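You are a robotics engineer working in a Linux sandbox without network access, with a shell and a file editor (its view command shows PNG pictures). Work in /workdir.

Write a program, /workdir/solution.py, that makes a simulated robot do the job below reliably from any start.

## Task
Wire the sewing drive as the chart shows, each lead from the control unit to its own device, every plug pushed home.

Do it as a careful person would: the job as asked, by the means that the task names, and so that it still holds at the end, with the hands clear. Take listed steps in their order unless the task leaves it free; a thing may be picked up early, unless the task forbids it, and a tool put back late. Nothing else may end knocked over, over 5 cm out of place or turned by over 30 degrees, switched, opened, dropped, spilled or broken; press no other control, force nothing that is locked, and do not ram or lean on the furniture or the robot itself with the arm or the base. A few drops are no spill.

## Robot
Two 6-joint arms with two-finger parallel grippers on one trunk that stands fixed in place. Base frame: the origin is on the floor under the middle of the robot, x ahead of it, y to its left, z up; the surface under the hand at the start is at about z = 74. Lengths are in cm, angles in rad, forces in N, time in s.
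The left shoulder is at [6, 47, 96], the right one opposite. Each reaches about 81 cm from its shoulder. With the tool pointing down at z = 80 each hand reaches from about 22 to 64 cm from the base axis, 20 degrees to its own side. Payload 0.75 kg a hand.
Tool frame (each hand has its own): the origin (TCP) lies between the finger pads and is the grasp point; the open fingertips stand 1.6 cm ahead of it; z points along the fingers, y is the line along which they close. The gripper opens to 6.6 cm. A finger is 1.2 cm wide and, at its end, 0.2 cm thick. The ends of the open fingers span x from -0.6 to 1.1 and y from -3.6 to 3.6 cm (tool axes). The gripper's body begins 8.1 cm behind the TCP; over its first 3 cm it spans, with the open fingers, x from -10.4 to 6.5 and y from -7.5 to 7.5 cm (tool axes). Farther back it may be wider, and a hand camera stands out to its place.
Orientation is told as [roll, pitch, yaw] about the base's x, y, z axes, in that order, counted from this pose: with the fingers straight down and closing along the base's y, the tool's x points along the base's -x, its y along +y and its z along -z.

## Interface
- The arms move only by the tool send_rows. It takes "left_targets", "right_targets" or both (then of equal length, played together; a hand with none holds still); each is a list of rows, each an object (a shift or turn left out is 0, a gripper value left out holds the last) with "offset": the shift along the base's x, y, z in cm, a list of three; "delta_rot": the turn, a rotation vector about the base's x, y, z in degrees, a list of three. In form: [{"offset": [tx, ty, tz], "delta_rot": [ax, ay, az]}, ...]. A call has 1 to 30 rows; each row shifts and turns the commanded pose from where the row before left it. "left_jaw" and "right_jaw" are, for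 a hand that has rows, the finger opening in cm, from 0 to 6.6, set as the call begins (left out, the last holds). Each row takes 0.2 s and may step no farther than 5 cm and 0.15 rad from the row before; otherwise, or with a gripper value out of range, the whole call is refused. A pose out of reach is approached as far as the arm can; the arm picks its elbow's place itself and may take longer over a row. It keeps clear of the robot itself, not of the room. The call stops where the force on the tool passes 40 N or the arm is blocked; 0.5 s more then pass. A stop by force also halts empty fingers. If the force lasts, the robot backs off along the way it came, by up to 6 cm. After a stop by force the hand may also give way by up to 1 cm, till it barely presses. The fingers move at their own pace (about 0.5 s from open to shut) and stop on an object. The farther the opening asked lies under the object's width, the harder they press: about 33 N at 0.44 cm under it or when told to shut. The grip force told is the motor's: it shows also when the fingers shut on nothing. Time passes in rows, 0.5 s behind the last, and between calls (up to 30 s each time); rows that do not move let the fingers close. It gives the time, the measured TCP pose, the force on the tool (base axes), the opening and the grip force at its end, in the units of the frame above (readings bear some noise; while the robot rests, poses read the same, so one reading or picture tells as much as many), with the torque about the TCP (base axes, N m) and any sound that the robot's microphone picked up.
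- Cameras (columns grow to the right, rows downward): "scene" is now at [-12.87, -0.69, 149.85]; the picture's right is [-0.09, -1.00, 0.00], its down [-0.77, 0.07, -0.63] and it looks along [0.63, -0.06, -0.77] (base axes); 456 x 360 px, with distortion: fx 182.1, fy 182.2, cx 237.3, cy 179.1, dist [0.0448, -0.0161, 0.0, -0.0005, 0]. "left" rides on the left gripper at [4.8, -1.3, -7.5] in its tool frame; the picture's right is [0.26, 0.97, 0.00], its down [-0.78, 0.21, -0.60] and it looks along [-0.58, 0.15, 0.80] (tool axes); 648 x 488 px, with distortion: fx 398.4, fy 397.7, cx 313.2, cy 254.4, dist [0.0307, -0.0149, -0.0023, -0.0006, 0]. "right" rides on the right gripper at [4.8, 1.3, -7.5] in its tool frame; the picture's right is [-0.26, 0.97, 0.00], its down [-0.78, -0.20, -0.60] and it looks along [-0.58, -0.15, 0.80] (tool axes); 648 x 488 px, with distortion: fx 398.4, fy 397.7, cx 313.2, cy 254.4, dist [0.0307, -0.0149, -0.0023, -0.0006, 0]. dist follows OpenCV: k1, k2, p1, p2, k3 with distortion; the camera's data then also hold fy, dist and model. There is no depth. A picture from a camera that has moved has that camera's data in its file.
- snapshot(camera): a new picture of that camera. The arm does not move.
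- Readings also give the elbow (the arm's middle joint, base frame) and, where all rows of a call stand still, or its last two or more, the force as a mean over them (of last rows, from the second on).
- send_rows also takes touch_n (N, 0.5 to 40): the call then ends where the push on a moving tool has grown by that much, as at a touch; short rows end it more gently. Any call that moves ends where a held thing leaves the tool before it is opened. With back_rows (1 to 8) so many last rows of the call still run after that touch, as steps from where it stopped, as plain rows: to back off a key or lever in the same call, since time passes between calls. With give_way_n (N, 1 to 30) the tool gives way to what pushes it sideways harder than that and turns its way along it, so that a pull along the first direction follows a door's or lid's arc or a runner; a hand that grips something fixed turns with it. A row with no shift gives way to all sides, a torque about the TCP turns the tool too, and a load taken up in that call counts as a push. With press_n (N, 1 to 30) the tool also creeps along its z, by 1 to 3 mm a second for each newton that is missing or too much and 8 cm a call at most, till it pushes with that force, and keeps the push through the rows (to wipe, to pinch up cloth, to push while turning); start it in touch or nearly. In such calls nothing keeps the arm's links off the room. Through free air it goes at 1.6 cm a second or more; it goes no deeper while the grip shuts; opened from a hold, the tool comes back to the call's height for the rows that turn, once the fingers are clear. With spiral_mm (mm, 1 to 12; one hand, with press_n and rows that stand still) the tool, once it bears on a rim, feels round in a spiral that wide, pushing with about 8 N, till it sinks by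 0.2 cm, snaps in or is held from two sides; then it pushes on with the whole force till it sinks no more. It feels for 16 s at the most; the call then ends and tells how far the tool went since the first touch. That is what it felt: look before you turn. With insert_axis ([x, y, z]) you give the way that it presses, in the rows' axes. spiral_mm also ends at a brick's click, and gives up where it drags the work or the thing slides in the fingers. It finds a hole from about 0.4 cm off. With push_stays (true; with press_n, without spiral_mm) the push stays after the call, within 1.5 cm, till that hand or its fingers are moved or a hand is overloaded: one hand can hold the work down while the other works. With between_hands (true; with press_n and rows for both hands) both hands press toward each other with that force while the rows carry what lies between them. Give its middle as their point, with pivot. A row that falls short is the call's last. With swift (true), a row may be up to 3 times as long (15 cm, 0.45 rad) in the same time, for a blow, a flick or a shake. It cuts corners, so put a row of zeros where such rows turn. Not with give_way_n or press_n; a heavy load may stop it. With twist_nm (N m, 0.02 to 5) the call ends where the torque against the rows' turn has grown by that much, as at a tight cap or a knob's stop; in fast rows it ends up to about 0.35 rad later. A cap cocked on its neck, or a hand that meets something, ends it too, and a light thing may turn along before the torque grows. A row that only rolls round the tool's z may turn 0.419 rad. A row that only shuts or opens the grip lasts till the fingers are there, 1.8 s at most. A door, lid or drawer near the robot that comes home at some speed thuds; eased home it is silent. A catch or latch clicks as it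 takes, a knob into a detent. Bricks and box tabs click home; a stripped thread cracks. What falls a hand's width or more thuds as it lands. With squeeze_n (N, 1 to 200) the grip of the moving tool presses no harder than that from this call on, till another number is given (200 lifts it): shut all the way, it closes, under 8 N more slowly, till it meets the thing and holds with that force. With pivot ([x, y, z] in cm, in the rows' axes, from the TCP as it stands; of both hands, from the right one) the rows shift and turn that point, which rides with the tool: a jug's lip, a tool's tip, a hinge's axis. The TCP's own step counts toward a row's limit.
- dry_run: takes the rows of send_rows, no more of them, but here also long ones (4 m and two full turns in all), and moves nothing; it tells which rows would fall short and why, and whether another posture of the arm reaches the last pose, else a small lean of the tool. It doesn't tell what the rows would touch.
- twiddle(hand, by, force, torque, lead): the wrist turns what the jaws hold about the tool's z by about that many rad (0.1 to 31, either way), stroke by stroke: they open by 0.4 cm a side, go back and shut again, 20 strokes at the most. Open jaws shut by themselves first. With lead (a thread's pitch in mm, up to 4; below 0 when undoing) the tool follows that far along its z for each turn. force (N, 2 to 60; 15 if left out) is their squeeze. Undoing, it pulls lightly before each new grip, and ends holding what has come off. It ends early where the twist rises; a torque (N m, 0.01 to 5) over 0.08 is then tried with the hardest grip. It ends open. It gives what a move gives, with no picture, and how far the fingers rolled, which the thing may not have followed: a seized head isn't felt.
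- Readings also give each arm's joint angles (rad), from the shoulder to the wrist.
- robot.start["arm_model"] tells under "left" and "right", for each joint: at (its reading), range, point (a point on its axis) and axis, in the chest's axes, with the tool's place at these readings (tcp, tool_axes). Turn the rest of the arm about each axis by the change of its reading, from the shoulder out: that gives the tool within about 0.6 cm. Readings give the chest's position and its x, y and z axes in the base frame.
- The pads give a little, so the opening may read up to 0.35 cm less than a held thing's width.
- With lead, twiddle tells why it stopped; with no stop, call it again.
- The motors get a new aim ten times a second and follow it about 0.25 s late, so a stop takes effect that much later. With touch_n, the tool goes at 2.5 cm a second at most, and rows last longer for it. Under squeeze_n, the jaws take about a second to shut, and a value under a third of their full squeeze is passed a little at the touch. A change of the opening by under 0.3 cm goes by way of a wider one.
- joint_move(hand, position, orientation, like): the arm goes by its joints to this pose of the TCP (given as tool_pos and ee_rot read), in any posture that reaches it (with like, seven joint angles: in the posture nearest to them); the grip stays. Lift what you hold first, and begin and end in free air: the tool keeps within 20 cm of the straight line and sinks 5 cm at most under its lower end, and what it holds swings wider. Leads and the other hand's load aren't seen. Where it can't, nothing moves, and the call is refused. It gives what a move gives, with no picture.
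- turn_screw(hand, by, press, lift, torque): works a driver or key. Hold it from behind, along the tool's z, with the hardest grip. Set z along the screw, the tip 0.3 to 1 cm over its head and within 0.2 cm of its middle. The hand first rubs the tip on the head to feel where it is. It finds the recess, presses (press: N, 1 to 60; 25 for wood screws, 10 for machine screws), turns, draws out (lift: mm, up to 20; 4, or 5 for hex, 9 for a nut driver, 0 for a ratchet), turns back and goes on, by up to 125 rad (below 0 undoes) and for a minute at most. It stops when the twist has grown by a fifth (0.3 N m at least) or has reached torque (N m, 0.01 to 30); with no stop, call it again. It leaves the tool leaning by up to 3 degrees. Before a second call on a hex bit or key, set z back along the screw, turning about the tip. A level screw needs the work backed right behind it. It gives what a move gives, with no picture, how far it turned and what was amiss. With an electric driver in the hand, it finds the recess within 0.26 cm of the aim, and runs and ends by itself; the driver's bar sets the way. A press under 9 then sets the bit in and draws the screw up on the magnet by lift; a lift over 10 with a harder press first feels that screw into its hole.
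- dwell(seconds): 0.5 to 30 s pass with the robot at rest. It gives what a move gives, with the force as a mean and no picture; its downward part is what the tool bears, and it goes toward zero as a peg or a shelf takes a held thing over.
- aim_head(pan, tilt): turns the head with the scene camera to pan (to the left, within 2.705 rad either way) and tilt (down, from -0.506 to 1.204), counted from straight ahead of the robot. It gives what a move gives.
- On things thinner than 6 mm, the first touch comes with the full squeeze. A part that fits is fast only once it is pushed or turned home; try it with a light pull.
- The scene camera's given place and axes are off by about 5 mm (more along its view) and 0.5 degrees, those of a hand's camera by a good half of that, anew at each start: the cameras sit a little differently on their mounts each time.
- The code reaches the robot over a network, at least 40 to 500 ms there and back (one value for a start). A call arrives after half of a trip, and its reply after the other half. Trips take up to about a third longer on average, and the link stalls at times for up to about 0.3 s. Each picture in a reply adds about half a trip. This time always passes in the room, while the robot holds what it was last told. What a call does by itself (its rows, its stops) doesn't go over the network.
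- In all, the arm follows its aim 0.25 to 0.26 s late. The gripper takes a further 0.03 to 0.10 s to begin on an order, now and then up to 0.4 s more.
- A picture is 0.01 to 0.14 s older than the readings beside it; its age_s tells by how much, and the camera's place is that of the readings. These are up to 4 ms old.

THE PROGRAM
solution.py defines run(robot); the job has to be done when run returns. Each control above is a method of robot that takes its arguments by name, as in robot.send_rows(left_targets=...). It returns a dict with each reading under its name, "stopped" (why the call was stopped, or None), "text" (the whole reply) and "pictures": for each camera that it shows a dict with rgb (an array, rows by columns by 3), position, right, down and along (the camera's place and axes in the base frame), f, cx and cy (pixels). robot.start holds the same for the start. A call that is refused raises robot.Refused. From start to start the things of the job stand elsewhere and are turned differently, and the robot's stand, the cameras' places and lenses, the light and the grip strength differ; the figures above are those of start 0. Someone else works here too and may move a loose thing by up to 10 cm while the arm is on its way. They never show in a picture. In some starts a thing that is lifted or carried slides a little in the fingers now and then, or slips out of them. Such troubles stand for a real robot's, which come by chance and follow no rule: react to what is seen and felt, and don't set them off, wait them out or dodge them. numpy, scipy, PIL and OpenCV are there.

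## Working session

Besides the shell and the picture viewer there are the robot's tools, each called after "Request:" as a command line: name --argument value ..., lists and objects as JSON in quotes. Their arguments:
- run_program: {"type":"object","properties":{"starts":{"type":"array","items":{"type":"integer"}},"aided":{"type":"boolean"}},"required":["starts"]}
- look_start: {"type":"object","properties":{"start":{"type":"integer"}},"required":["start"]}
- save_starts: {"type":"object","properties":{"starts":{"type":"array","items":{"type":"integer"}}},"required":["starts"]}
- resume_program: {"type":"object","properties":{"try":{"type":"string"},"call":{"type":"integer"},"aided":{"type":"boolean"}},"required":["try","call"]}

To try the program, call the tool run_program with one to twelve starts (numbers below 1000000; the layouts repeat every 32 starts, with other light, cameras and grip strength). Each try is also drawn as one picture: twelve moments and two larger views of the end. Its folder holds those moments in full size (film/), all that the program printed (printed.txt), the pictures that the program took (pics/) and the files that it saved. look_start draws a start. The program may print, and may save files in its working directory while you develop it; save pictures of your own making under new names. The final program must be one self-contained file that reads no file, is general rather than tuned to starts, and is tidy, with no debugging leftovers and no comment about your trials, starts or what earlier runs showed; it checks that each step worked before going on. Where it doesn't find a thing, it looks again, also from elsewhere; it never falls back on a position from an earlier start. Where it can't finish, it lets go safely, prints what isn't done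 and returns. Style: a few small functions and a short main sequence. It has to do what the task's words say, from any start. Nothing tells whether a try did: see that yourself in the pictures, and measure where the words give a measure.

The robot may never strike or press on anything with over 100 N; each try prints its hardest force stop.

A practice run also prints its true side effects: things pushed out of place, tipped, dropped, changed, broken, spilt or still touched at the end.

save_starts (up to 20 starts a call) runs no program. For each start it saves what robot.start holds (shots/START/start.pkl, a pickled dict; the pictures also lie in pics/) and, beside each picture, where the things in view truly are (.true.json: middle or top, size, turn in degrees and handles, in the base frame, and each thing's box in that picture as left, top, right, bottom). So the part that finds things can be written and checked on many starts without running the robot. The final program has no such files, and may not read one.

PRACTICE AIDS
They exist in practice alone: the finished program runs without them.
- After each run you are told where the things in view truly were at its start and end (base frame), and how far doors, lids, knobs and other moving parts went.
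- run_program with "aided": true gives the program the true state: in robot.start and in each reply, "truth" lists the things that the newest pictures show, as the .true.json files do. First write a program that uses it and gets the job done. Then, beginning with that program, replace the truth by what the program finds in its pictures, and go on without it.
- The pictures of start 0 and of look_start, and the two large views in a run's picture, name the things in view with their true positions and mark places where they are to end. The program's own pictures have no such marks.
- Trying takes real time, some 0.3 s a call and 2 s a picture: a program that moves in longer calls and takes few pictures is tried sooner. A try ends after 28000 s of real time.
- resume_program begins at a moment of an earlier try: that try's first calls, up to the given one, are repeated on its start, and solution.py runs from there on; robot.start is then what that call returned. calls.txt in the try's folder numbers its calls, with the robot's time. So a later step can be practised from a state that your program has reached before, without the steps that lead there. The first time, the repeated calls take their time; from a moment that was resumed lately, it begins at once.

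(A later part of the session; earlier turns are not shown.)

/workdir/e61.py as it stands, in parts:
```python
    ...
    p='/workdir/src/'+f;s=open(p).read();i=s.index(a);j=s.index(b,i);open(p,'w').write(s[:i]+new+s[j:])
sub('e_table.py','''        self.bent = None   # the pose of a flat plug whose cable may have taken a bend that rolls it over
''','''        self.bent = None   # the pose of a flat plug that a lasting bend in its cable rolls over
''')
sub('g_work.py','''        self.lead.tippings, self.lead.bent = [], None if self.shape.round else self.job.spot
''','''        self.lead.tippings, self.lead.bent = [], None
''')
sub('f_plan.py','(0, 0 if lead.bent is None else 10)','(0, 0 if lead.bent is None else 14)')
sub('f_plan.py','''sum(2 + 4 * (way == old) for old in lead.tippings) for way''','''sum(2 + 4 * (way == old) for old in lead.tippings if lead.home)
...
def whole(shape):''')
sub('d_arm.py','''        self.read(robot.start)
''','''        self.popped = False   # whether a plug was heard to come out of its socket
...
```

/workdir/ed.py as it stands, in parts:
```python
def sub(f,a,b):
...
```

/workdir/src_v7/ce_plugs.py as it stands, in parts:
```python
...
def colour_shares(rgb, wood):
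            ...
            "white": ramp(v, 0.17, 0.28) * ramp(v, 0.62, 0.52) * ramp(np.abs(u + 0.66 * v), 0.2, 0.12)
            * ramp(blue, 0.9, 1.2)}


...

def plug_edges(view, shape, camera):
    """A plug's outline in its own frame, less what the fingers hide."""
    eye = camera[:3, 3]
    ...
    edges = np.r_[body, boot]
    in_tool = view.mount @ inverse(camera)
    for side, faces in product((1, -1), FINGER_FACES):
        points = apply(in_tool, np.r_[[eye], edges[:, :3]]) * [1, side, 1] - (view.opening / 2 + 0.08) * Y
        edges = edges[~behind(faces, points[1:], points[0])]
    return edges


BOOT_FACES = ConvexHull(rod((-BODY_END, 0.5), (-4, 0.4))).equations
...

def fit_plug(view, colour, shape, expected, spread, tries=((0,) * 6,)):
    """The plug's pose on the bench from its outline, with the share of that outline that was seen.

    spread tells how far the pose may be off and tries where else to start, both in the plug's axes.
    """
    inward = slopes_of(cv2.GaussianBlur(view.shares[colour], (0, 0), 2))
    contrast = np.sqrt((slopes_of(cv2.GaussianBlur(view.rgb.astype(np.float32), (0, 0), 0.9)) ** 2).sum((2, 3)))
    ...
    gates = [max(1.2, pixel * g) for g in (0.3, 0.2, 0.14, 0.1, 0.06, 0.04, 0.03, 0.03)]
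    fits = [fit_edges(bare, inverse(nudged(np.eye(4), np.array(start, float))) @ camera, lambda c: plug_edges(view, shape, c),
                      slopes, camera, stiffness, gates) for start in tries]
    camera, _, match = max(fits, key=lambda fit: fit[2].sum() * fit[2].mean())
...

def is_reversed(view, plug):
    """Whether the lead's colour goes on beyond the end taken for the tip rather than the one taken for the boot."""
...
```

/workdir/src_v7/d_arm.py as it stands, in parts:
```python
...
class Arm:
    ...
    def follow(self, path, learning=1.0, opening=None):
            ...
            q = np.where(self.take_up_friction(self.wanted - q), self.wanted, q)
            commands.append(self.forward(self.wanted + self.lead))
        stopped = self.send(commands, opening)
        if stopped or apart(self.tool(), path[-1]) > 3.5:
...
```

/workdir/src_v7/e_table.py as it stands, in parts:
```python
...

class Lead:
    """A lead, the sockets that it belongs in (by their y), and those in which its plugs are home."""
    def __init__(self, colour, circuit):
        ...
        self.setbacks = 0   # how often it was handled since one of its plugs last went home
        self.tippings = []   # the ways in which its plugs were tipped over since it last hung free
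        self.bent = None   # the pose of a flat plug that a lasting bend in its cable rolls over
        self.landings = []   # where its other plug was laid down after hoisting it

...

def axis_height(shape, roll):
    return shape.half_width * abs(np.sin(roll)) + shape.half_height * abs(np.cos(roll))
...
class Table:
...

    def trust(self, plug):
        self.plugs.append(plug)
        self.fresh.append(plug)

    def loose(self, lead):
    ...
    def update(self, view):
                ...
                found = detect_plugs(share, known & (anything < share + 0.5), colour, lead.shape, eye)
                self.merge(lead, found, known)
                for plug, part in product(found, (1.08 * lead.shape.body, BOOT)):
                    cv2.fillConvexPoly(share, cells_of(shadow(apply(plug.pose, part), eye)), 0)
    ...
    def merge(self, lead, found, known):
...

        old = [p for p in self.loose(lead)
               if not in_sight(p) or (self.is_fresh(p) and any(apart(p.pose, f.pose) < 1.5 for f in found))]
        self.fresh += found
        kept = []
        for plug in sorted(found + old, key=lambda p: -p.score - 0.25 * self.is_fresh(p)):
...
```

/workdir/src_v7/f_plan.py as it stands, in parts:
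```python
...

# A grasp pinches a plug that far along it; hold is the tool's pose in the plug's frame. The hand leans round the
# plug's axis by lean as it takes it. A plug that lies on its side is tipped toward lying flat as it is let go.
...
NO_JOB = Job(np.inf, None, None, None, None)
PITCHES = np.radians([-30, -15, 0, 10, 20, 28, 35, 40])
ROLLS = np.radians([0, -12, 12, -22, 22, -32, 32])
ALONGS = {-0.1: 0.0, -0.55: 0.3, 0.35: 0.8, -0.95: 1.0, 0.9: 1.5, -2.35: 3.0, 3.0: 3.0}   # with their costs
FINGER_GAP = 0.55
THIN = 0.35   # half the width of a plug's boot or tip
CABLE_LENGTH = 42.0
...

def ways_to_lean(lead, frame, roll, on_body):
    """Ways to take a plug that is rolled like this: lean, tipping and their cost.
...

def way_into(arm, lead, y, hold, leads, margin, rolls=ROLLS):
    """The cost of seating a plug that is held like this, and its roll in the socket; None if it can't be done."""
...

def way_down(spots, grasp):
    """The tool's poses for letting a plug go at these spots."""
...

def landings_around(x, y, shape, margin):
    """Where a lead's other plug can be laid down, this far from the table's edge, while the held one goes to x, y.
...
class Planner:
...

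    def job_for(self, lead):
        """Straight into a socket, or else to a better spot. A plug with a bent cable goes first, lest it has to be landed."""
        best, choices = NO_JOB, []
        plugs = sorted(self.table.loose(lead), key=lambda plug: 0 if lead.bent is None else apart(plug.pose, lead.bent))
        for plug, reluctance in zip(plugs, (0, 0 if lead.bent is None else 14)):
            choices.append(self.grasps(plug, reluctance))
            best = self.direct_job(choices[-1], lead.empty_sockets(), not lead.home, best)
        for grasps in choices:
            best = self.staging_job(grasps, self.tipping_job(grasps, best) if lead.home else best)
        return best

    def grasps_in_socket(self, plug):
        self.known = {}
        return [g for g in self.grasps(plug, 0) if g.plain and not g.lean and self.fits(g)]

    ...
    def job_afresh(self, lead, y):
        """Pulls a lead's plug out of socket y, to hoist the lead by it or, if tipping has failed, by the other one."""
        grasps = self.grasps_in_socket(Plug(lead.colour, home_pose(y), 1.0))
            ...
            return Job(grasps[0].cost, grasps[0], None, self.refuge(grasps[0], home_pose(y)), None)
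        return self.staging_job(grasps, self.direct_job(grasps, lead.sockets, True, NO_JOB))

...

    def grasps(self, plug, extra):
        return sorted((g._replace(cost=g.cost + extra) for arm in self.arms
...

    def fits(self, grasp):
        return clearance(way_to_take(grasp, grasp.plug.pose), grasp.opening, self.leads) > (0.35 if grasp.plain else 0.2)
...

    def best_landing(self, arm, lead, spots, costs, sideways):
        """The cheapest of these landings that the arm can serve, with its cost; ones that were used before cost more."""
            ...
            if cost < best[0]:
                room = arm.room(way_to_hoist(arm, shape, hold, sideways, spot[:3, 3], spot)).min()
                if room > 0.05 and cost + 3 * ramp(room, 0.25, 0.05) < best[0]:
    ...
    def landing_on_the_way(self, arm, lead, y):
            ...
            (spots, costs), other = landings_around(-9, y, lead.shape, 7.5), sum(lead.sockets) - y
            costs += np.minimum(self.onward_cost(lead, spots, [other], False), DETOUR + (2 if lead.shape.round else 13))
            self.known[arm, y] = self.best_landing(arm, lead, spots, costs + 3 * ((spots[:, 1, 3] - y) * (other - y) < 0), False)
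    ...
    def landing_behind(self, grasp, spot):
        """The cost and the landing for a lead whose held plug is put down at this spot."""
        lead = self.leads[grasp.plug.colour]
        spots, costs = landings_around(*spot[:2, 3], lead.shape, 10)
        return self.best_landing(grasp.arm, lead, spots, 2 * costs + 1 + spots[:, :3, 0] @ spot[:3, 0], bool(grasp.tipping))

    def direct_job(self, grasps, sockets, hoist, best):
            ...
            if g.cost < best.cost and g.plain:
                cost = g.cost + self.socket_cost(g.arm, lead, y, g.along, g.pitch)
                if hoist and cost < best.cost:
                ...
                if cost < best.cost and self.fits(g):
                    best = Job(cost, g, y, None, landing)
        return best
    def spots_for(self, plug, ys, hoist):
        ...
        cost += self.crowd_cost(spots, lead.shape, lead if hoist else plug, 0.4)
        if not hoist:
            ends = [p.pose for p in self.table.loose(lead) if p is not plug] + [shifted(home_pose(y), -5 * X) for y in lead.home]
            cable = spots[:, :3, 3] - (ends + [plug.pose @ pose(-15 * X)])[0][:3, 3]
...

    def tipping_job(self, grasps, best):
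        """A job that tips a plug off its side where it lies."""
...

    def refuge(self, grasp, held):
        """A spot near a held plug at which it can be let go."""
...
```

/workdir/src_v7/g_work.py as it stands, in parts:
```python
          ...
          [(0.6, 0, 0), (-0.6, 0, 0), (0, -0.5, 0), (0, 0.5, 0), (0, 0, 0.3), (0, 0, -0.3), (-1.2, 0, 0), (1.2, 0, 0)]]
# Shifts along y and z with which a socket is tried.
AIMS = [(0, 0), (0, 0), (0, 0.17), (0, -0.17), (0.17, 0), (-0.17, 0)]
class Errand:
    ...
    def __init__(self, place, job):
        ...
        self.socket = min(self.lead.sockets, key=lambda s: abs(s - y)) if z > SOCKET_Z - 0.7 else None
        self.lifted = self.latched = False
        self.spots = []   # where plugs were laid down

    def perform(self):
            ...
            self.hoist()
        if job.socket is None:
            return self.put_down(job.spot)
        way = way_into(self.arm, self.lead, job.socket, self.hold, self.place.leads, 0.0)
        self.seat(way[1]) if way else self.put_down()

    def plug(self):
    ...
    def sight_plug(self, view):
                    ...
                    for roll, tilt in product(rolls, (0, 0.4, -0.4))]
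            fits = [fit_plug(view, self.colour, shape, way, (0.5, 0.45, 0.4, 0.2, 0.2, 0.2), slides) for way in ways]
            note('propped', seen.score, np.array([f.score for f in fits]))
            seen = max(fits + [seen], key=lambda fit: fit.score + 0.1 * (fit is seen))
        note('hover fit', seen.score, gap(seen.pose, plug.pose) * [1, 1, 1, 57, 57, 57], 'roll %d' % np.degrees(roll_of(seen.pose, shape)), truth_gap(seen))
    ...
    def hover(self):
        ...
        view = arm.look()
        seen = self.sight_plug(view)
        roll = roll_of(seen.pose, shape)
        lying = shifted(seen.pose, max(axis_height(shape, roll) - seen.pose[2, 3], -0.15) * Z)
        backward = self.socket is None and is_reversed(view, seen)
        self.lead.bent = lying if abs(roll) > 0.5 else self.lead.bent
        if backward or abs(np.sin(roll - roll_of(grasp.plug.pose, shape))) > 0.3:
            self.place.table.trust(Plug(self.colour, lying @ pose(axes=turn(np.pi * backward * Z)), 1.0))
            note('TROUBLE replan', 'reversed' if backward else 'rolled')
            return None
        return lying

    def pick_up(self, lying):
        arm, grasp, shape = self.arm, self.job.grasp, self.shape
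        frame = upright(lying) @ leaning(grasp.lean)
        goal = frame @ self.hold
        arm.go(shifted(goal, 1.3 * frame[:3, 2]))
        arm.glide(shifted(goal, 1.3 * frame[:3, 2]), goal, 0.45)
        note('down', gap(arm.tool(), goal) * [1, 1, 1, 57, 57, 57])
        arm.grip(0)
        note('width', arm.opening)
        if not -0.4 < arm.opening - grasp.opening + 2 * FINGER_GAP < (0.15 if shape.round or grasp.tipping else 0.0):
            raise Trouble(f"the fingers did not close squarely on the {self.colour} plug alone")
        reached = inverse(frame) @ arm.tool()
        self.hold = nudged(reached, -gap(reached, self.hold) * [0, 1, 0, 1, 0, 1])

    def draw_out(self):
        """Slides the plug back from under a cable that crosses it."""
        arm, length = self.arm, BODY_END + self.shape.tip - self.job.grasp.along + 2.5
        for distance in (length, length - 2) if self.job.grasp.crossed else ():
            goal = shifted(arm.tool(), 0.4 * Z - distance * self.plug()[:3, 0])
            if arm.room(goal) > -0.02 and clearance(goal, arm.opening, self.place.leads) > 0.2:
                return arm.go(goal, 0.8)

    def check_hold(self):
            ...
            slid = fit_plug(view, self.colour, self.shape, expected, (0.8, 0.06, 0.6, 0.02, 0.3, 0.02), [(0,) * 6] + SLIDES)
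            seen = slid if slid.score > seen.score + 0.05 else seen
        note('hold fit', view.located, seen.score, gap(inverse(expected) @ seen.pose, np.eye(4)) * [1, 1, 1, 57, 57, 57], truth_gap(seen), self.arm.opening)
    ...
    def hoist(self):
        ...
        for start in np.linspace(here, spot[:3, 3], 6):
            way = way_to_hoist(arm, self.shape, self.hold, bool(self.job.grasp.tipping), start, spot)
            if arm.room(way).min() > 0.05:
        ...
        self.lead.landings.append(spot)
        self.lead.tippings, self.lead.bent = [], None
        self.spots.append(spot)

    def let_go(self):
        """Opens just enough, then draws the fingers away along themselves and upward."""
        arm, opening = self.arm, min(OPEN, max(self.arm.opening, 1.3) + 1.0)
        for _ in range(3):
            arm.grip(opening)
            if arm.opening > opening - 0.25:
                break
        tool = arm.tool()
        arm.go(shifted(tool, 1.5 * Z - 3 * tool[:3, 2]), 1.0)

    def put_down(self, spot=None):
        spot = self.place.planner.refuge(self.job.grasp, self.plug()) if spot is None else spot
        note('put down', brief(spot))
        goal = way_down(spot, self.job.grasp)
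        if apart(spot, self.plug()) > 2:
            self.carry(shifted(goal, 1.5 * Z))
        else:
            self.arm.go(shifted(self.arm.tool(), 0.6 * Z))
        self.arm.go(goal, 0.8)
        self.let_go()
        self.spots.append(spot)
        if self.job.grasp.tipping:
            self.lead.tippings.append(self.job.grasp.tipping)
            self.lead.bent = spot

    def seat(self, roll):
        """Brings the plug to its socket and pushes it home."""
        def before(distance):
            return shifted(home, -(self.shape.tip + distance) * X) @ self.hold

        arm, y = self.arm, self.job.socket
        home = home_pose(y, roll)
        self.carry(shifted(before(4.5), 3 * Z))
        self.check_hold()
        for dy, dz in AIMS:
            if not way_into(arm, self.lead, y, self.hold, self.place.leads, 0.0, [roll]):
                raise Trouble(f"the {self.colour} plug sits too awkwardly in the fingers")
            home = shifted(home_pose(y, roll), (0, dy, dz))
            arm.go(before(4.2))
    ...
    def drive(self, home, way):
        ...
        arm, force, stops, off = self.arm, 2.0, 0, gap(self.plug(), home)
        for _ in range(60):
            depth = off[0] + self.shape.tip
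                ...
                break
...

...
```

```bash
cd /workdir && python - <<'E'
import pickle
s=pickle.load(open('shots/0/start.pkl','rb')) if __import__('os').path.exists('shots/0/start.pkl') else None
print(s['arm_model']['left']['range'])
E
cat > e62.py <<'E'
from ed import sub, between
# ---- plugs
sub('ce_plugs.py','* ramp(blue, 0.9, 1.2)}','* ramp(blue, 0.65, 1.05)}')
sub('ce_plugs.py','''def plug_edges(view, shape, camera):
    """A plug's outline in its own frame, less what the fingers hide."""''','''def plug_edges(view, shape, camera, holders):
    """A plug's outline in its own frame, less what is hidden by the camera's own fingers and by those of the holders."""''')
between('ce_plugs.py','''    in_tool = view.mount @ inverse(camera)
''','''    return edges

''','''    hands = [(camera @ inverse(view.mount), view.opening), *holders]
    for (hold, opening), side, faces in product(hands, (1, -1), FINGER_FACES):
        points = apply(inverse(hold), np.r_[[eye], edges[:, :3]]) * [1, side, 1] - (opening / 2 + 0.08) * Y
        edges = edges[~behind(faces, points[1:], points[0])]
''')
sub('ce_plugs.py','''tries=((0,) * 6,)):''','''tries=((0,) * 6,), holders=()):''')
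sub('ce_plugs.py','''    spread tells how far the pose may be off and tries where else to start, both in the plug's axes.
''','''    spread tells how far the pose may be off and tries where else to start, both in the plug's axes.
    A holder is another hand on the plug: its pose in the plug's frame and its opening.
''')
sub('ce_plugs.py','''    fits = [fit_edges(bare, inverse(nudged(np.eye(4), np.array(start, float))) @ camera, lambda c: plug_edges(view, shape, c),
                      slopes, camera, stiffness, gates) for start in tries]''','''    fits = [fit_edges(bare, inverse(nudged(np.eye(4), np.array(start, float))) @ camera,
                      lambda c: plug_edges(view, shape, c, holders), slopes, camera, stiffness, gates) for start in tries]''')
s=open('src/ce_plugs.py').read();i=s.index('def is_reversed')
open('src/ce_plugs.py','w').write(s[:i]+'''def right_way_round(view, plug):
    """The plug, turned round if no cable leaves the end that was taken for its boot."""
    fan = np.array([[(x, y, z) for y, z in product(np.linspace(-0.8, 0.8, 7), (-0.5, 0, 0.5))] for x in (3.3, 3.55, 3.8)])
    pixels, shown = view.project(apply(plug.pose, np.r_[-fan, fan]))
    boot, tip = np.maximum(view.sample(view.shares[plug.colour], pixels), ~shown).max(1).reshape(2, -1).mean(1)
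    note('TROUBLE reversed', plug.colour, brief(plug.pose), boot, tip) if boot < 0.3 and tip > 0.7 else None
    return plug._replace(pose=plug.pose @ pose(axes=turn(np.pi * Z))) if boot < 0.3 and tip > 0.7 else plug
''')
# ---- table
between('e_table.py','''        self.tippings = []''','''        self.landings = []''','')
sub('e_table.py','''def axis_height(''','''def tilt_of(plug):
    """How far a plug that its cable props up points downward."""
    return -np.arcsin(plug[2, 0]) if abs(plug[2, 0]) > 0.1 else 0.0


def axis_height(''')
sub('e_table.py','''                self.merge(lead, found, known)
''','''                found = [right_way_round(view, plug) for plug in found]
                self.merge(lead, found, known)
''')
sub('e_table.py','''        old = [p for p in self.loose(lead)
               if not in_sight(p) or (self.is_fresh(p) and any(apart(p.pose, f.pose) < 1.5 for f in found))]
        self.fresh += found
''','''        confirmed = [p for p in self.loose(lead) if any(apart(p.pose, f.pose) < 1.5 for f in found)
                     and (self.is_fresh(p) or p.score == SEEN_CLOSELY)]
        old = confirmed + [p for p in self.loose(lead) if not in_sight(p)]
        self.fresh += found + confirmed
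''')
sub('e_table.py','''    def trust(self, plug):
        self.plugs.append(plug)
        self.fresh.append(plug)
''','''    def trust(self, colour, lying):
        """Notes a plug's pose from a close look; later looks from above do not overrule it while the plug stays there."""
        self.plugs.append(Plug(colour, lying, SEEN_CLOSELY))
        self.fresh.append(self.plugs[-1])
''')
sub('e_table.py','''class Lead:''','''SEEN_CLOSELY = 1.0   # the score of a plug that was seen from right under the fingers


class Lead:''')
# ---- arm
sub('d_arm.py','''            commands.append(self.forward(self.wanted + self.lead))
''','''            aim = self.wanted + self.lead
            aim[4] = min(aim[4], JOINT_RANGES[1, 4] + 0.02)
            commands.append(self.forward(aim))
''')
# ---- plan
between('f_plan.py','# A grasp pinches a plug','PITCHES =','''# A grasp pinches a plug that far along it, the hand slanting toward the plug's boot by slant and leaning round its
# axis by lean; hold is the tool's pose in the plug's level frame. An edgewise grasp is on a plug that lies on its
# narrow side. A plain grasp serves for plugging in; crossed tells of a cable over the plug ahead of the fingers.
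Grasp = namedtuple("Grasp", "cost arm plug along slant backward hold lean edgewise opening plain crossed")
# A job takes a plug to a socket or to a spot on the table. With a landing, the whole lead is first hoisted clear of
# the others, and its other plug is laid down there. With a relay, the plug is handed to the other arm on the way.
Job = namedtuple("Job", "cost grasp socket spot landing relay", defaults=[None] * 5)
# The other arm's grasp, and the plug's pose as it takes it.
Relay = namedtuple("Relay", "grasp meeting")
NO_JOB = Job(np.inf)
''')
sub('f_plan.py','''FINGER_GAP = 0.55
''','''GIVING, TAKING = 0.9, -0.8   # where along a plug the two hands of a relay hold it
FINGER_GAP = 0.55
''')
between('f_plan.py','def ways_to_lean','def way_into','''def drawn_back(tools, distance):
    return tools @ pose(-distance * Z)


def ways_to_lean(shape, frame, askew, on_body):
    """Ways to lean the hand, with their costs, for a plug that is rolled askew from resting on a face.

    The closing fingers square up a body that is a little askew. Next to the drive, the hand may lean away from it.
    """
    lean = np.clip(askew - np.clip(askew, -0.2, 0.2), -0.45, 0.45)
    aways = np.sign(frame[0, 1]) * np.array([0, 0.22, 0.44] if frame[0, 3] > -7 else [0])
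    return [(lean + away, 6 * abs(away) + 3 * abs(lean)) for away in aways
            if shape.round or not on_body or abs(lean + away - askew) < 0.35]


def ways_to_grasp(arm, plug, table, failed):
    """Grasps on the body, the boot or the tip."""
    shape, frame, (cables, others) = table.leads[plug.colour].shape, upright(plug.pose), table.crowd(plug)
    roll = roll_of(plug.pose, shape)
    edgewise = abs(roll) > np.pi / 4
    half_width, half_height = (shape.half_height, shape.half_width) if edgewise else shape[:2]
    tried = [g for g in failed if g.plug.colour == plug.colour and apart(g.plug.pose, plug.pose) < 2.5]
    for along in [a for a in ALONGS if a < BODY_END + shape.tip - 1]:
        crossed = covered(cables, frame, (along, BODY_END + shape.tip + 0.5), (0, shape.half_width + 0.5)) > 0.4
        inner = THIN if abs(along) > BODY_END else half_width
        beside = (inner + 0.15, inner + FINGER_GAP + 0.5)
        for lean, cost in ways_to_lean(shape, frame, roll - edgewise * np.sign(roll) * np.pi / 2, abs(along) < BODY_END):
            reach = axis_height(shape, roll) - (inner + FINGER_GAP + 0.1) * abs(np.sin(lean))
            cost += ALONGS[along] + 6 * covered(cables, frame, (along - 0.85, along + 0.85), beside) + 2 * crossed
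            cost += 4 * covered(cables, frame, (along - 0.85, along + 0.85), (0, inner)) + 6 * ramp(plug.score, 0.7, 0.45)
            for pitch, backward in product(PITCHES, (False, True)) if reach > 0.3 else ():
                hold, slant = pinch(along, pitch, backward, min(reach, half_height)), tilt_of(plug.pose) + (-pitch if backward else pitch)
                room, overhang = arm.room(frame @ leaning(lean) @ hold), -2.2 * np.sin(slant)
                if room > 0.02 and (along > -BODY_END or overhang < 0.1):
                    extra = 12 * covered(others, frame, (along - 0.8 + min(overhang, 0), along + 0.8 + max(overhang, 0)), beside)
                    extra += 4 * ramp(room, 0.3, 0) + 1.5 * abs(pitch - 0.4)
                    extra += sum(1 + 2 * (g.along == along) + (g.slant == slant) + (g.arm is arm) for g in tried)
                    plain = not (backward or edgewise) and reach > 0.45 and 0 <= slant < 0.75 and -1 < along < 0.5
                    yield Grasp(cost + extra, arm, plug, along, slant, backward, hold, lean, edgewise,
                                2 * (inner + FINGER_GAP), plain, crossed)


''')
between('f_plan.py','def way_down','def landings_around','''def true_hold(hold, lying):
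    """A hold in the frame of the plug itself, which may have lain tilted."""
    return pose(axes=turn(-tilt_of(lying) * Y)) @ hold


def way_down(spots, grasp):
    """The tool's poses for letting a plug go at these spots, the way it lay before."""
    return spots @ pose((0.3 + 0.3 * grasp.edgewise + 2 * abs(tilt_of(grasp.plug.pose))) * Z) @ grasp.hold


def way_to_hoist(arm, shape, hold, edgewise, start, landing):
    """Three poses of the tool: a held plug's lead hangs over start, it hangs beyond the landing, its other plug lies there.

    The held plug points upward as far as can be, since a cable keeps a sharp bend. A flat plug comes to lie flat if
    the held one's broad way lies across the landing.
    """
    facing = heading(landing) + np.pi / 2 * edgewise
    yaws = [facing + np.pi, facing] + ([0, 0.5, -0.5, 1, -1] if shape.round else [])
    places = np.array([start, apply(landing, (BODY_END + shape.tip + TOW) * X), apply(landing, -TRAIL * X)])
    places[:, 2] = HANG + shape.tip, HANG + shape.tip, 27
    leans = np.array([[tool_pose((0, 0, 0), yaw, pitch) for pitch in np.radians(range(20, 96, 15))] for yaw in yaws])
    tools = np.array([pose(place) @ leans for place in places]) @ pose(-apply(inverse(hold), -5 * X))
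    merit = 10 * np.minimum(arm.room(tools), 0.25) + np.minimum(tools[..., 2, :3] @ hold[0, :3], [[[1]], [[1]], [[0.5]]])
    best = merit.max(2).min(0).argmax()
    return tools[range(3), best, merit[:, best].argmax(1)]


def giving_pose(meetings, taker, hold):
    """The pose of the tool that holds a plug edgewise while the taker's fingers go onto its narrow sides."""
    return meetings @ leaning(taker.side * np.pi / 2) @ hold


''')
between('f_plan.py','    def job_for(self, lead):','    def grasps_in_socket','''    def job_for(self, lead):
        """Straight into a socket, or else by way of the other hand or of a better spot."""
        best, choices = NO_JOB, [self.grasps(plug) for plug in self.table.loose(lead)]
        for grasps in choices:
            best = self.direct_job(grasps, lead.empty_sockets(), not lead.home, best)
        for grasps in choices:
            best = self.staging_job(grasps, self.relay_job(grasps, best) if lead.home or lead is self.in_hand else best)
        return best

''')
sub('f_plan.py','self.grasps(plug, 0) if g.plain','self.grasps(plug) if g.plain')
between('f_plan.py','''        """Pulls a lead's plug out of socket y''','''        return self.staging_job(grasps, self.direct_job(grasps, lead.sockets''','''        """Pulls a lead's plug out of socket y, to hoist the lead by it."""
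        grasps = self.grasps_in_socket(Plug(lead.colour, home_pose(y), 1.0))
''')
between('f_plan.py','    def grasps(self, plug, extra):','    def fits','''    def grasps(self, plug):
        return sorted((g for arm in self.arms for g in ways_to_grasp(arm, plug, self.table, self.failed)), key=lambda g: g.cost)

    def other(self, arm):
        return self.arms[arm is self.arms[0]]

''')
sub('f_plan.py','''    def best_landing(self, arm, lead, spots, costs, sideways):''','''    def best_landing(self, arm, lead, spots, costs, edgewise):''')
sub('f_plan.py','way_to_hoist(arm, shape, hold, sideways, spot','way_to_hoist(arm, shape, hold, edgewise, spot')
sub('f_plan.py','DETOUR + (2 if lead.shape.round else 13))','DETOUR + (2 if lead.shape.round else 6))')
sub('f_plan.py','''        """The cost and the landing for a lead whose held plug is put down at this spot."""''','''        """The cost and the landing for a lead whose held plug is put down at this spot; best with a straight cable."""''')
sub('f_plan.py','''2 * costs + 1 + spots[:, :3, 0] @ spot[:3, 0], bool(grasp.tipping))''','''2 * costs + 2 * ramp(spots[:, :3, 0] @ spot[:3, 0], -1, 1) ** 2 * (1 if lead.shape.round else 4),
                                 grasp.edgewise)''')
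sub('f_plan.py','self.socket_cost(g.arm, lead, y, g.along, g.pitch)','self.socket_cost(g.arm, lead, y, g.along, g.slant)')
sub('f_plan.py','best = Job(cost, g, y, None, landing)','best = Job(cost, g, y, landing=landing)')
sub('f_plan.py','''        if not hoist:
            ends =''','''        if abs(roll_of(plug.pose, lead.shape)) > np.pi / 4:
            givers = [self.other(arm) for arm, y in product(self.arms, lead.empty_sockets()) if self.taking(arm, lead, y)]
            holds = [pinch(GIVING, pitch, pitch > 0, 1) for pitch in (-0.35, 0.35, 0.6)]
            cost += 8 * ramp(np.max([arm.room(spots @ hold) for arm, hold in product(givers or self.arms, holds)], 0), 0.35, 0.05)
        if not hoist:
            ends =''')
between('f_plan.py','    def tipping_job','    def refuge','''    def taking(self, arm, lead, y):
        """The slants, with their costs, at which an arm can take a plug from the other hand to socket y."""
        costs = {slant: self.socket_cost(arm, lead, y, TAKING, slant) for slant in PITCHES[3:]}
        return {slant: cost for slant, cost in costs.items() if cost < HOPELESS}

    def best_meeting(self, given, taken):
        """The cost and the plug's pose for handing it from the one grasp to the other."""
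        giver, taker, lead = given.arm, taken.arm, self.leads[given.plug.colour]
        meetings = np.array([pose((x, giver.base()[1, 3] + y, 11), turn(yaw * Z) @ turn(-taker.side * lean * X))
                             for x, y, yaw, lean in product((-19, -15), range(-15, 16, 5), np.arange(-1.2, 1.3, 0.4), (0.5, 0.8, 1.05))])
        tools = [(giver, giving_pose(meetings, taker, true_hold(given.hold, given.plug.pose))), (taker, meetings @ taken.hold)]
        room = np.min([arm.room(drawn_back(T, back)) for (arm, T), back in product(tools, (0, 9))], 0)
        costs = 4 * ramp(room, 0.5, 0.1) + HOPELESS * (room < 0.1) + 0.5 * np.abs(heading(meetings))
        for y in lead.home:
            costs += np.maximum(np.linalg.norm(meetings[:, :3, 3] - (-4, y, SOCKET_Z), axis=1) - 25, 0)
        for k in np.argsort(costs)[:20]:
            if min(clearance(T[k], 3, self.leads) for _, T in tools) > 1.9:
                return costs[k], meetings[k]
        return np.inf, None

    def relay_job(self, grasps, best):
        """A job that hands a plug which lies on its narrow side to the other arm, and has that plug it in."""
        for g in [g for g in grasps if g.edgewise and g.along == GIVING and g.slant < -0.1]:
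            taker, lead = self.other(g.arm), self.leads[g.plug.colour]
            ways = [(g.cost + DETOUR + cost + 8 * ramp(slant - g.slant, 1.0, 0.5), y, slant)
                    for y in lead.empty_sockets() for slant, cost in self.taking(taker, lead, y).items() if slant - g.slant > 0.55]
            if ways and min(ways)[0] < best.cost and self.fits(g):
                cost, y, slant = min(ways)
                taken = Grasp(0, taker, g.plug._replace(pose=upright(g.plug.pose)), TAKING, slant, False,
                              pinch(TAKING, slant, False, lead.shape.half_height + 0.15), 0, False,
                              2 * (lead.shape.half_width + FINGER_GAP), True, False)
                extra, meeting = self.best_meeting(g, taken)
                if cost + extra < best.cost:
                    best = Job(cost + extra, g, y, relay=Relay(taken, meeting))
        return best

    def staging_job(self, grasps, best):
        """A job that takes a plug to where the other arm or another grasp can go on with it."""
        postures = {}
        for g in grasps:
            posture = g.arm, g.slant, g.backward, g.lean
            if g.cost + DETOUR < best.cost and posture not in postures and self.fits(g):
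                postures[posture] = g
        if postures:
            plug, lead = grasps[0].plug, self.leads[grasps[0].plug.colour]
            spots, costs = self.spots_for(plug, self.arms[0].base()[1, 3] + np.arange(-24, 25, 2), not lead.home)
        for g in postures.values():
            # A hoist folds the cable sharply under a backward grasp, and twists it if the plug ends up facing the landing.
            harm = (4 * g.backward + ramp(spots[:, 1, 0] * g.arm.side, 0.3, 0.9)) * (0 if lead.home else 1 if lead.shape.round else 2.5)
            cost, spot = self.best_spot(g, spots, g.cost + costs + harm + DETOUR + 2 * lead.setbacks, best.cost)
            extra, landing = (0, None) if lead.home or spot is None else self.landing_behind(g, spot)
            if cost + extra / 2 < best.cost:
                best = Job(cost + extra / 2, g, spot=spot, landing=landing)
        return best

''')
# ---- work
sub('g_work.py','''# Shifts along y and z''','''SHIFTS = [(*shift, 0, 0, 0) for shift in np.r_[[(0, 0, 0)], 0.6 * np.eye(3), -0.6 * np.eye(3)]]
# Shifts along y and z''')
sub('g_work.py','''        self.lifted = self.latched = False
''','''        self.lifted = self.latched = False
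        self.drift = np.zeros(2)   # how far the plug strayed along y and z as the last push began
''')
sub('g_work.py','''        if job.socket is None:
            return self.put_down(job.spot)
''','''        if job.socket is None:
            return self.put_down(job.spot)
        if job.relay:
            self.hand_over(*job.relay)
''')
sub('g_work.py','''            fits = [fit_plug(view, self.colour, shape, way, (0.5, 0.45, 0.4, 0.2, 0.2, 0.2), slides) for way in ways]
''','''            fits = [fit_plug(view, self.colour, shape, way, (0.5, 0.45, 0.4, 0.2, 0.2, 0.2), slides) for way in ways]
            fits.append(fit_plug(view, self.colour, shape, plug.pose, (0.6, 0.6, 0.12, 0.08, 0.05, 0.2), SHIFTS))
''')
between('g_work.py','''        seen = self.sight_plug(view)
''','    def draw_out','''        seen = self.sight_plug(view)
        if self.socket is not None:
            return seen.pose
        seen, planned = right_way_round(view, seen), grasp.plug.pose
        roll = roll_of(seen.pose, shape)
        lying = shifted(seen.pose, max(axis_height(shape, roll) - seen.pose[2, 3], -0.15) * Z)
        turned = lying[:3, 0] @ planned[:3, 0] < 0 or abs(np.sin(roll - roll_of(planned, shape))) > 0.3
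        if turned or (abs(tilt_of(lying) - tilt_of(planned)) > 0.18 and grasp.plug.score < SEEN_CLOSELY):
            self.place.table.trust(self.colour, lying)
            note('TROUBLE replan', 'roll %d tilt %d' % (np.degrees(roll), np.degrees(tilt_of(lying))))
            return None
        return lying

    def close_on(self, grasp, frame):
        """Shuts the fingers on the plug that has this frame, and tells the hold that they have on it."""
        arm = grasp.arm
        note('down', gap(arm.tool(), frame @ grasp.hold) * [1, 1, 1, 57, 57, 57])
        arm.grip(0)
        note('width', arm.opening)
        if not -0.4 < arm.opening - grasp.opening + 2 * FINGER_GAP < (0.15 if self.shape.round or grasp.edgewise else 0.0):
            raise Trouble(f"the fingers did not close squarely on the {self.colour} plug alone")
        reached = inverse(frame) @ arm.tool()
        return nudged(reached, -gap(reached, grasp.hold) * [0, 1, 0, 1, 0, 1])

    def pick_up(self, lying):
        frame = upright(lying) @ leaning(self.job.grasp.lean)
        goal = frame @ self.hold
        self.arm.go(shifted(goal, 1.3 * frame[:3, 2]))
        self.arm.glide(shifted(goal, 1.3 * frame[:3, 2]), goal, 0.45)
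        self.hold = true_hold(self.close_on(self.job.grasp, frame), lying)

''')
sub('g_work.py','''            seen = slid if slid.score > seen.score + 0.05 else seen''','''            seen = slid if slid.score > max(seen.score + 0.05, 0.55) else seen''')
sub('g_work.py','bool(self.job.grasp.tipping), start','self.job.grasp.edgewise, start')
sub('g_work.py','''        self.lead.tippings, self.lead.bent = [], None
        self.spots.append(spot)
''','''        self.spots.append(spot)

    def reach_for(self, grasp, meeting):
        """Brings the other hand's fingers round the held plug, led by its own camera; tells the plug's pose."""
        taker, frame = grasp.arm, meeting
        holder = giving_pose(np.eye(4), taker, self.hold), self.arm.opening
        self.place.parked.discard(taker)
        self.place.route(taker, drawn_back(frame @ grasp.hold, 9), grasp.opening)
        frame = self.arm.tool() @ inverse(holder[0])
        for back, spread, tries in ((4.5, 0.7, SHIFTS), (2.6, 0.3, SHIFTS[:1])):
            taker.go(drawn_back(frame @ grasp.hold, back), 1.0)
            view = taker.look()
            seen = fit_plug(view, self.colour, self.shape, frame, (spread,) * 3 + (0.05, 0.04, 0.2 * spread), tries, [holder])
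            note('relay fit', view.located, seen.score, gap(inverse(frame) @ seen.pose, np.eye(4)) * [1, 1, 1, 57, 57, 57], truth_gap(seen))
            if seen.score < 0.4:
                raise Trouble(f"the {taker.name} camera does not find the {self.colour} plug in the other hand")
            frame = seen.pose
        taker.glide(drawn_back(frame @ grasp.hold, back), frame @ grasp.hold, 0.45)
        return frame

    def hand_over(self, grasp, meeting):
        """Passes a plug that is held edgewise to the other hand; the hand that ends up empty draws back."""
        self.carry(giving_pose(meeting, grasp.arm, self.hold))
        empty = grasp.arm
        try:
            self.hold = self.close_on(grasp, self.reach_for(grasp, meeting))
            note(peek('both', self))
            empty, self.arm, self.job = self.arm, grasp.arm, self.job._replace(grasp=grasp)
        finally:
            self.release(empty)
            empty.go(drawn_back(empty.tool(), 9), 1.0)
        self.check_grip()

    @staticmethod
    def release(arm):
        """Opens the fingers just enough."""
        opening = min(OPEN, max(arm.opening, 1.3) + 1.0)
        for _ in range(3):
            arm.grip(opening)
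            if arm.opening > opening - 0.25:
                break
''')
between('g_work.py','''        """Opens just enough, then draws''','    def put_down','''        self.release(self.arm)
        self.arm.go(shifted(drawn_back(self.arm.tool(), 3), 1.5 * Z), 1.0)

''')
between('g_work.py','''        if self.job.grasp.tipping:
''','    def seat','\n')
sub('g_work.py','''        for dy, dz in AIMS:
''','''        for aim in AIMS:
''')
sub('g_work.py','''shifted(home_pose(y, roll), (0, dy, dz))''','''shifted(home_pose(y, roll), (0, *(aim - 0.7 * self.drift)))''')
sub('g_work.py','''        for _ in range(60):
            depth''','''        for step in range(60):
            depth''')
between('g_work.py','''            self.latched = way > 0 and not stopped and''','''        arm.relax()
        return self.latched''','''            astray = np.hypot(*off[1:3])
            firm = force > 13 and moved < 0.05 and -0.15 < off[0] < 0.25 and astray < 0.45
            self.latched = way > 0 and not stopped and ("snap" in arm.reply["text"] or firm)
            self.drift = off[1:3] if way > 0 and step == 0 else self.drift
            force = max(2.0, force + (-3 if stopped else np.clip(2.5 - 25 * moved, -3, 2.5)))
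            stops += bool(stopped)
            through = off[0] > 0.6 if way > 0 else off[0] < -self.shape.tip - 0.2
            on_rim = way > 0 and depth < (0.1 if astray < 0.22 else 0.45)
            if self.latched or through or stops > 1 or force > (11 if on_rim else 24) or astray > 0.7:
                break
''')
sub('g_work.py',''''pitch %d' % np.degrees(job.grasp.pitch),''',''''pitch %d' % np.degrees(job.grasp.slant),''')
sub('g_work.py',''''tip %.1f' % job.grasp.tipping if job.grasp.tipping else '',''',''''edge' * int(job.grasp.edgewise), 'relay %s slant %d' % (brief(job.relay.meeting), np.degrees(job.relay.grasp.slant)) if job.relay else '',''')
E
python e62.py && python build.py && python - <<'E'
import sys;sys.path.insert(0,'/workdir')
from t21 import *
print('ok')
E
grep -n "tipping\|\.pitch\|bent" src/*.py | head
```

```text
[[-3.05433, 3.05433], [-1.81514, 1.22173], [0.0, 0.0], [0.03491, 3.10669], [-3.05433, 3.05433], [-1.8326, 2.19911], [-3.05433, 3.05433]]
1879 lines, longest 154
ok
src/c_view.py:31:        bent = np.stack([x * grow + 2 * p1 * x * y + p2 * (r2 + 2 * x * x),
src/c_view.py:33:        return bent * self.focal + self.centre
```

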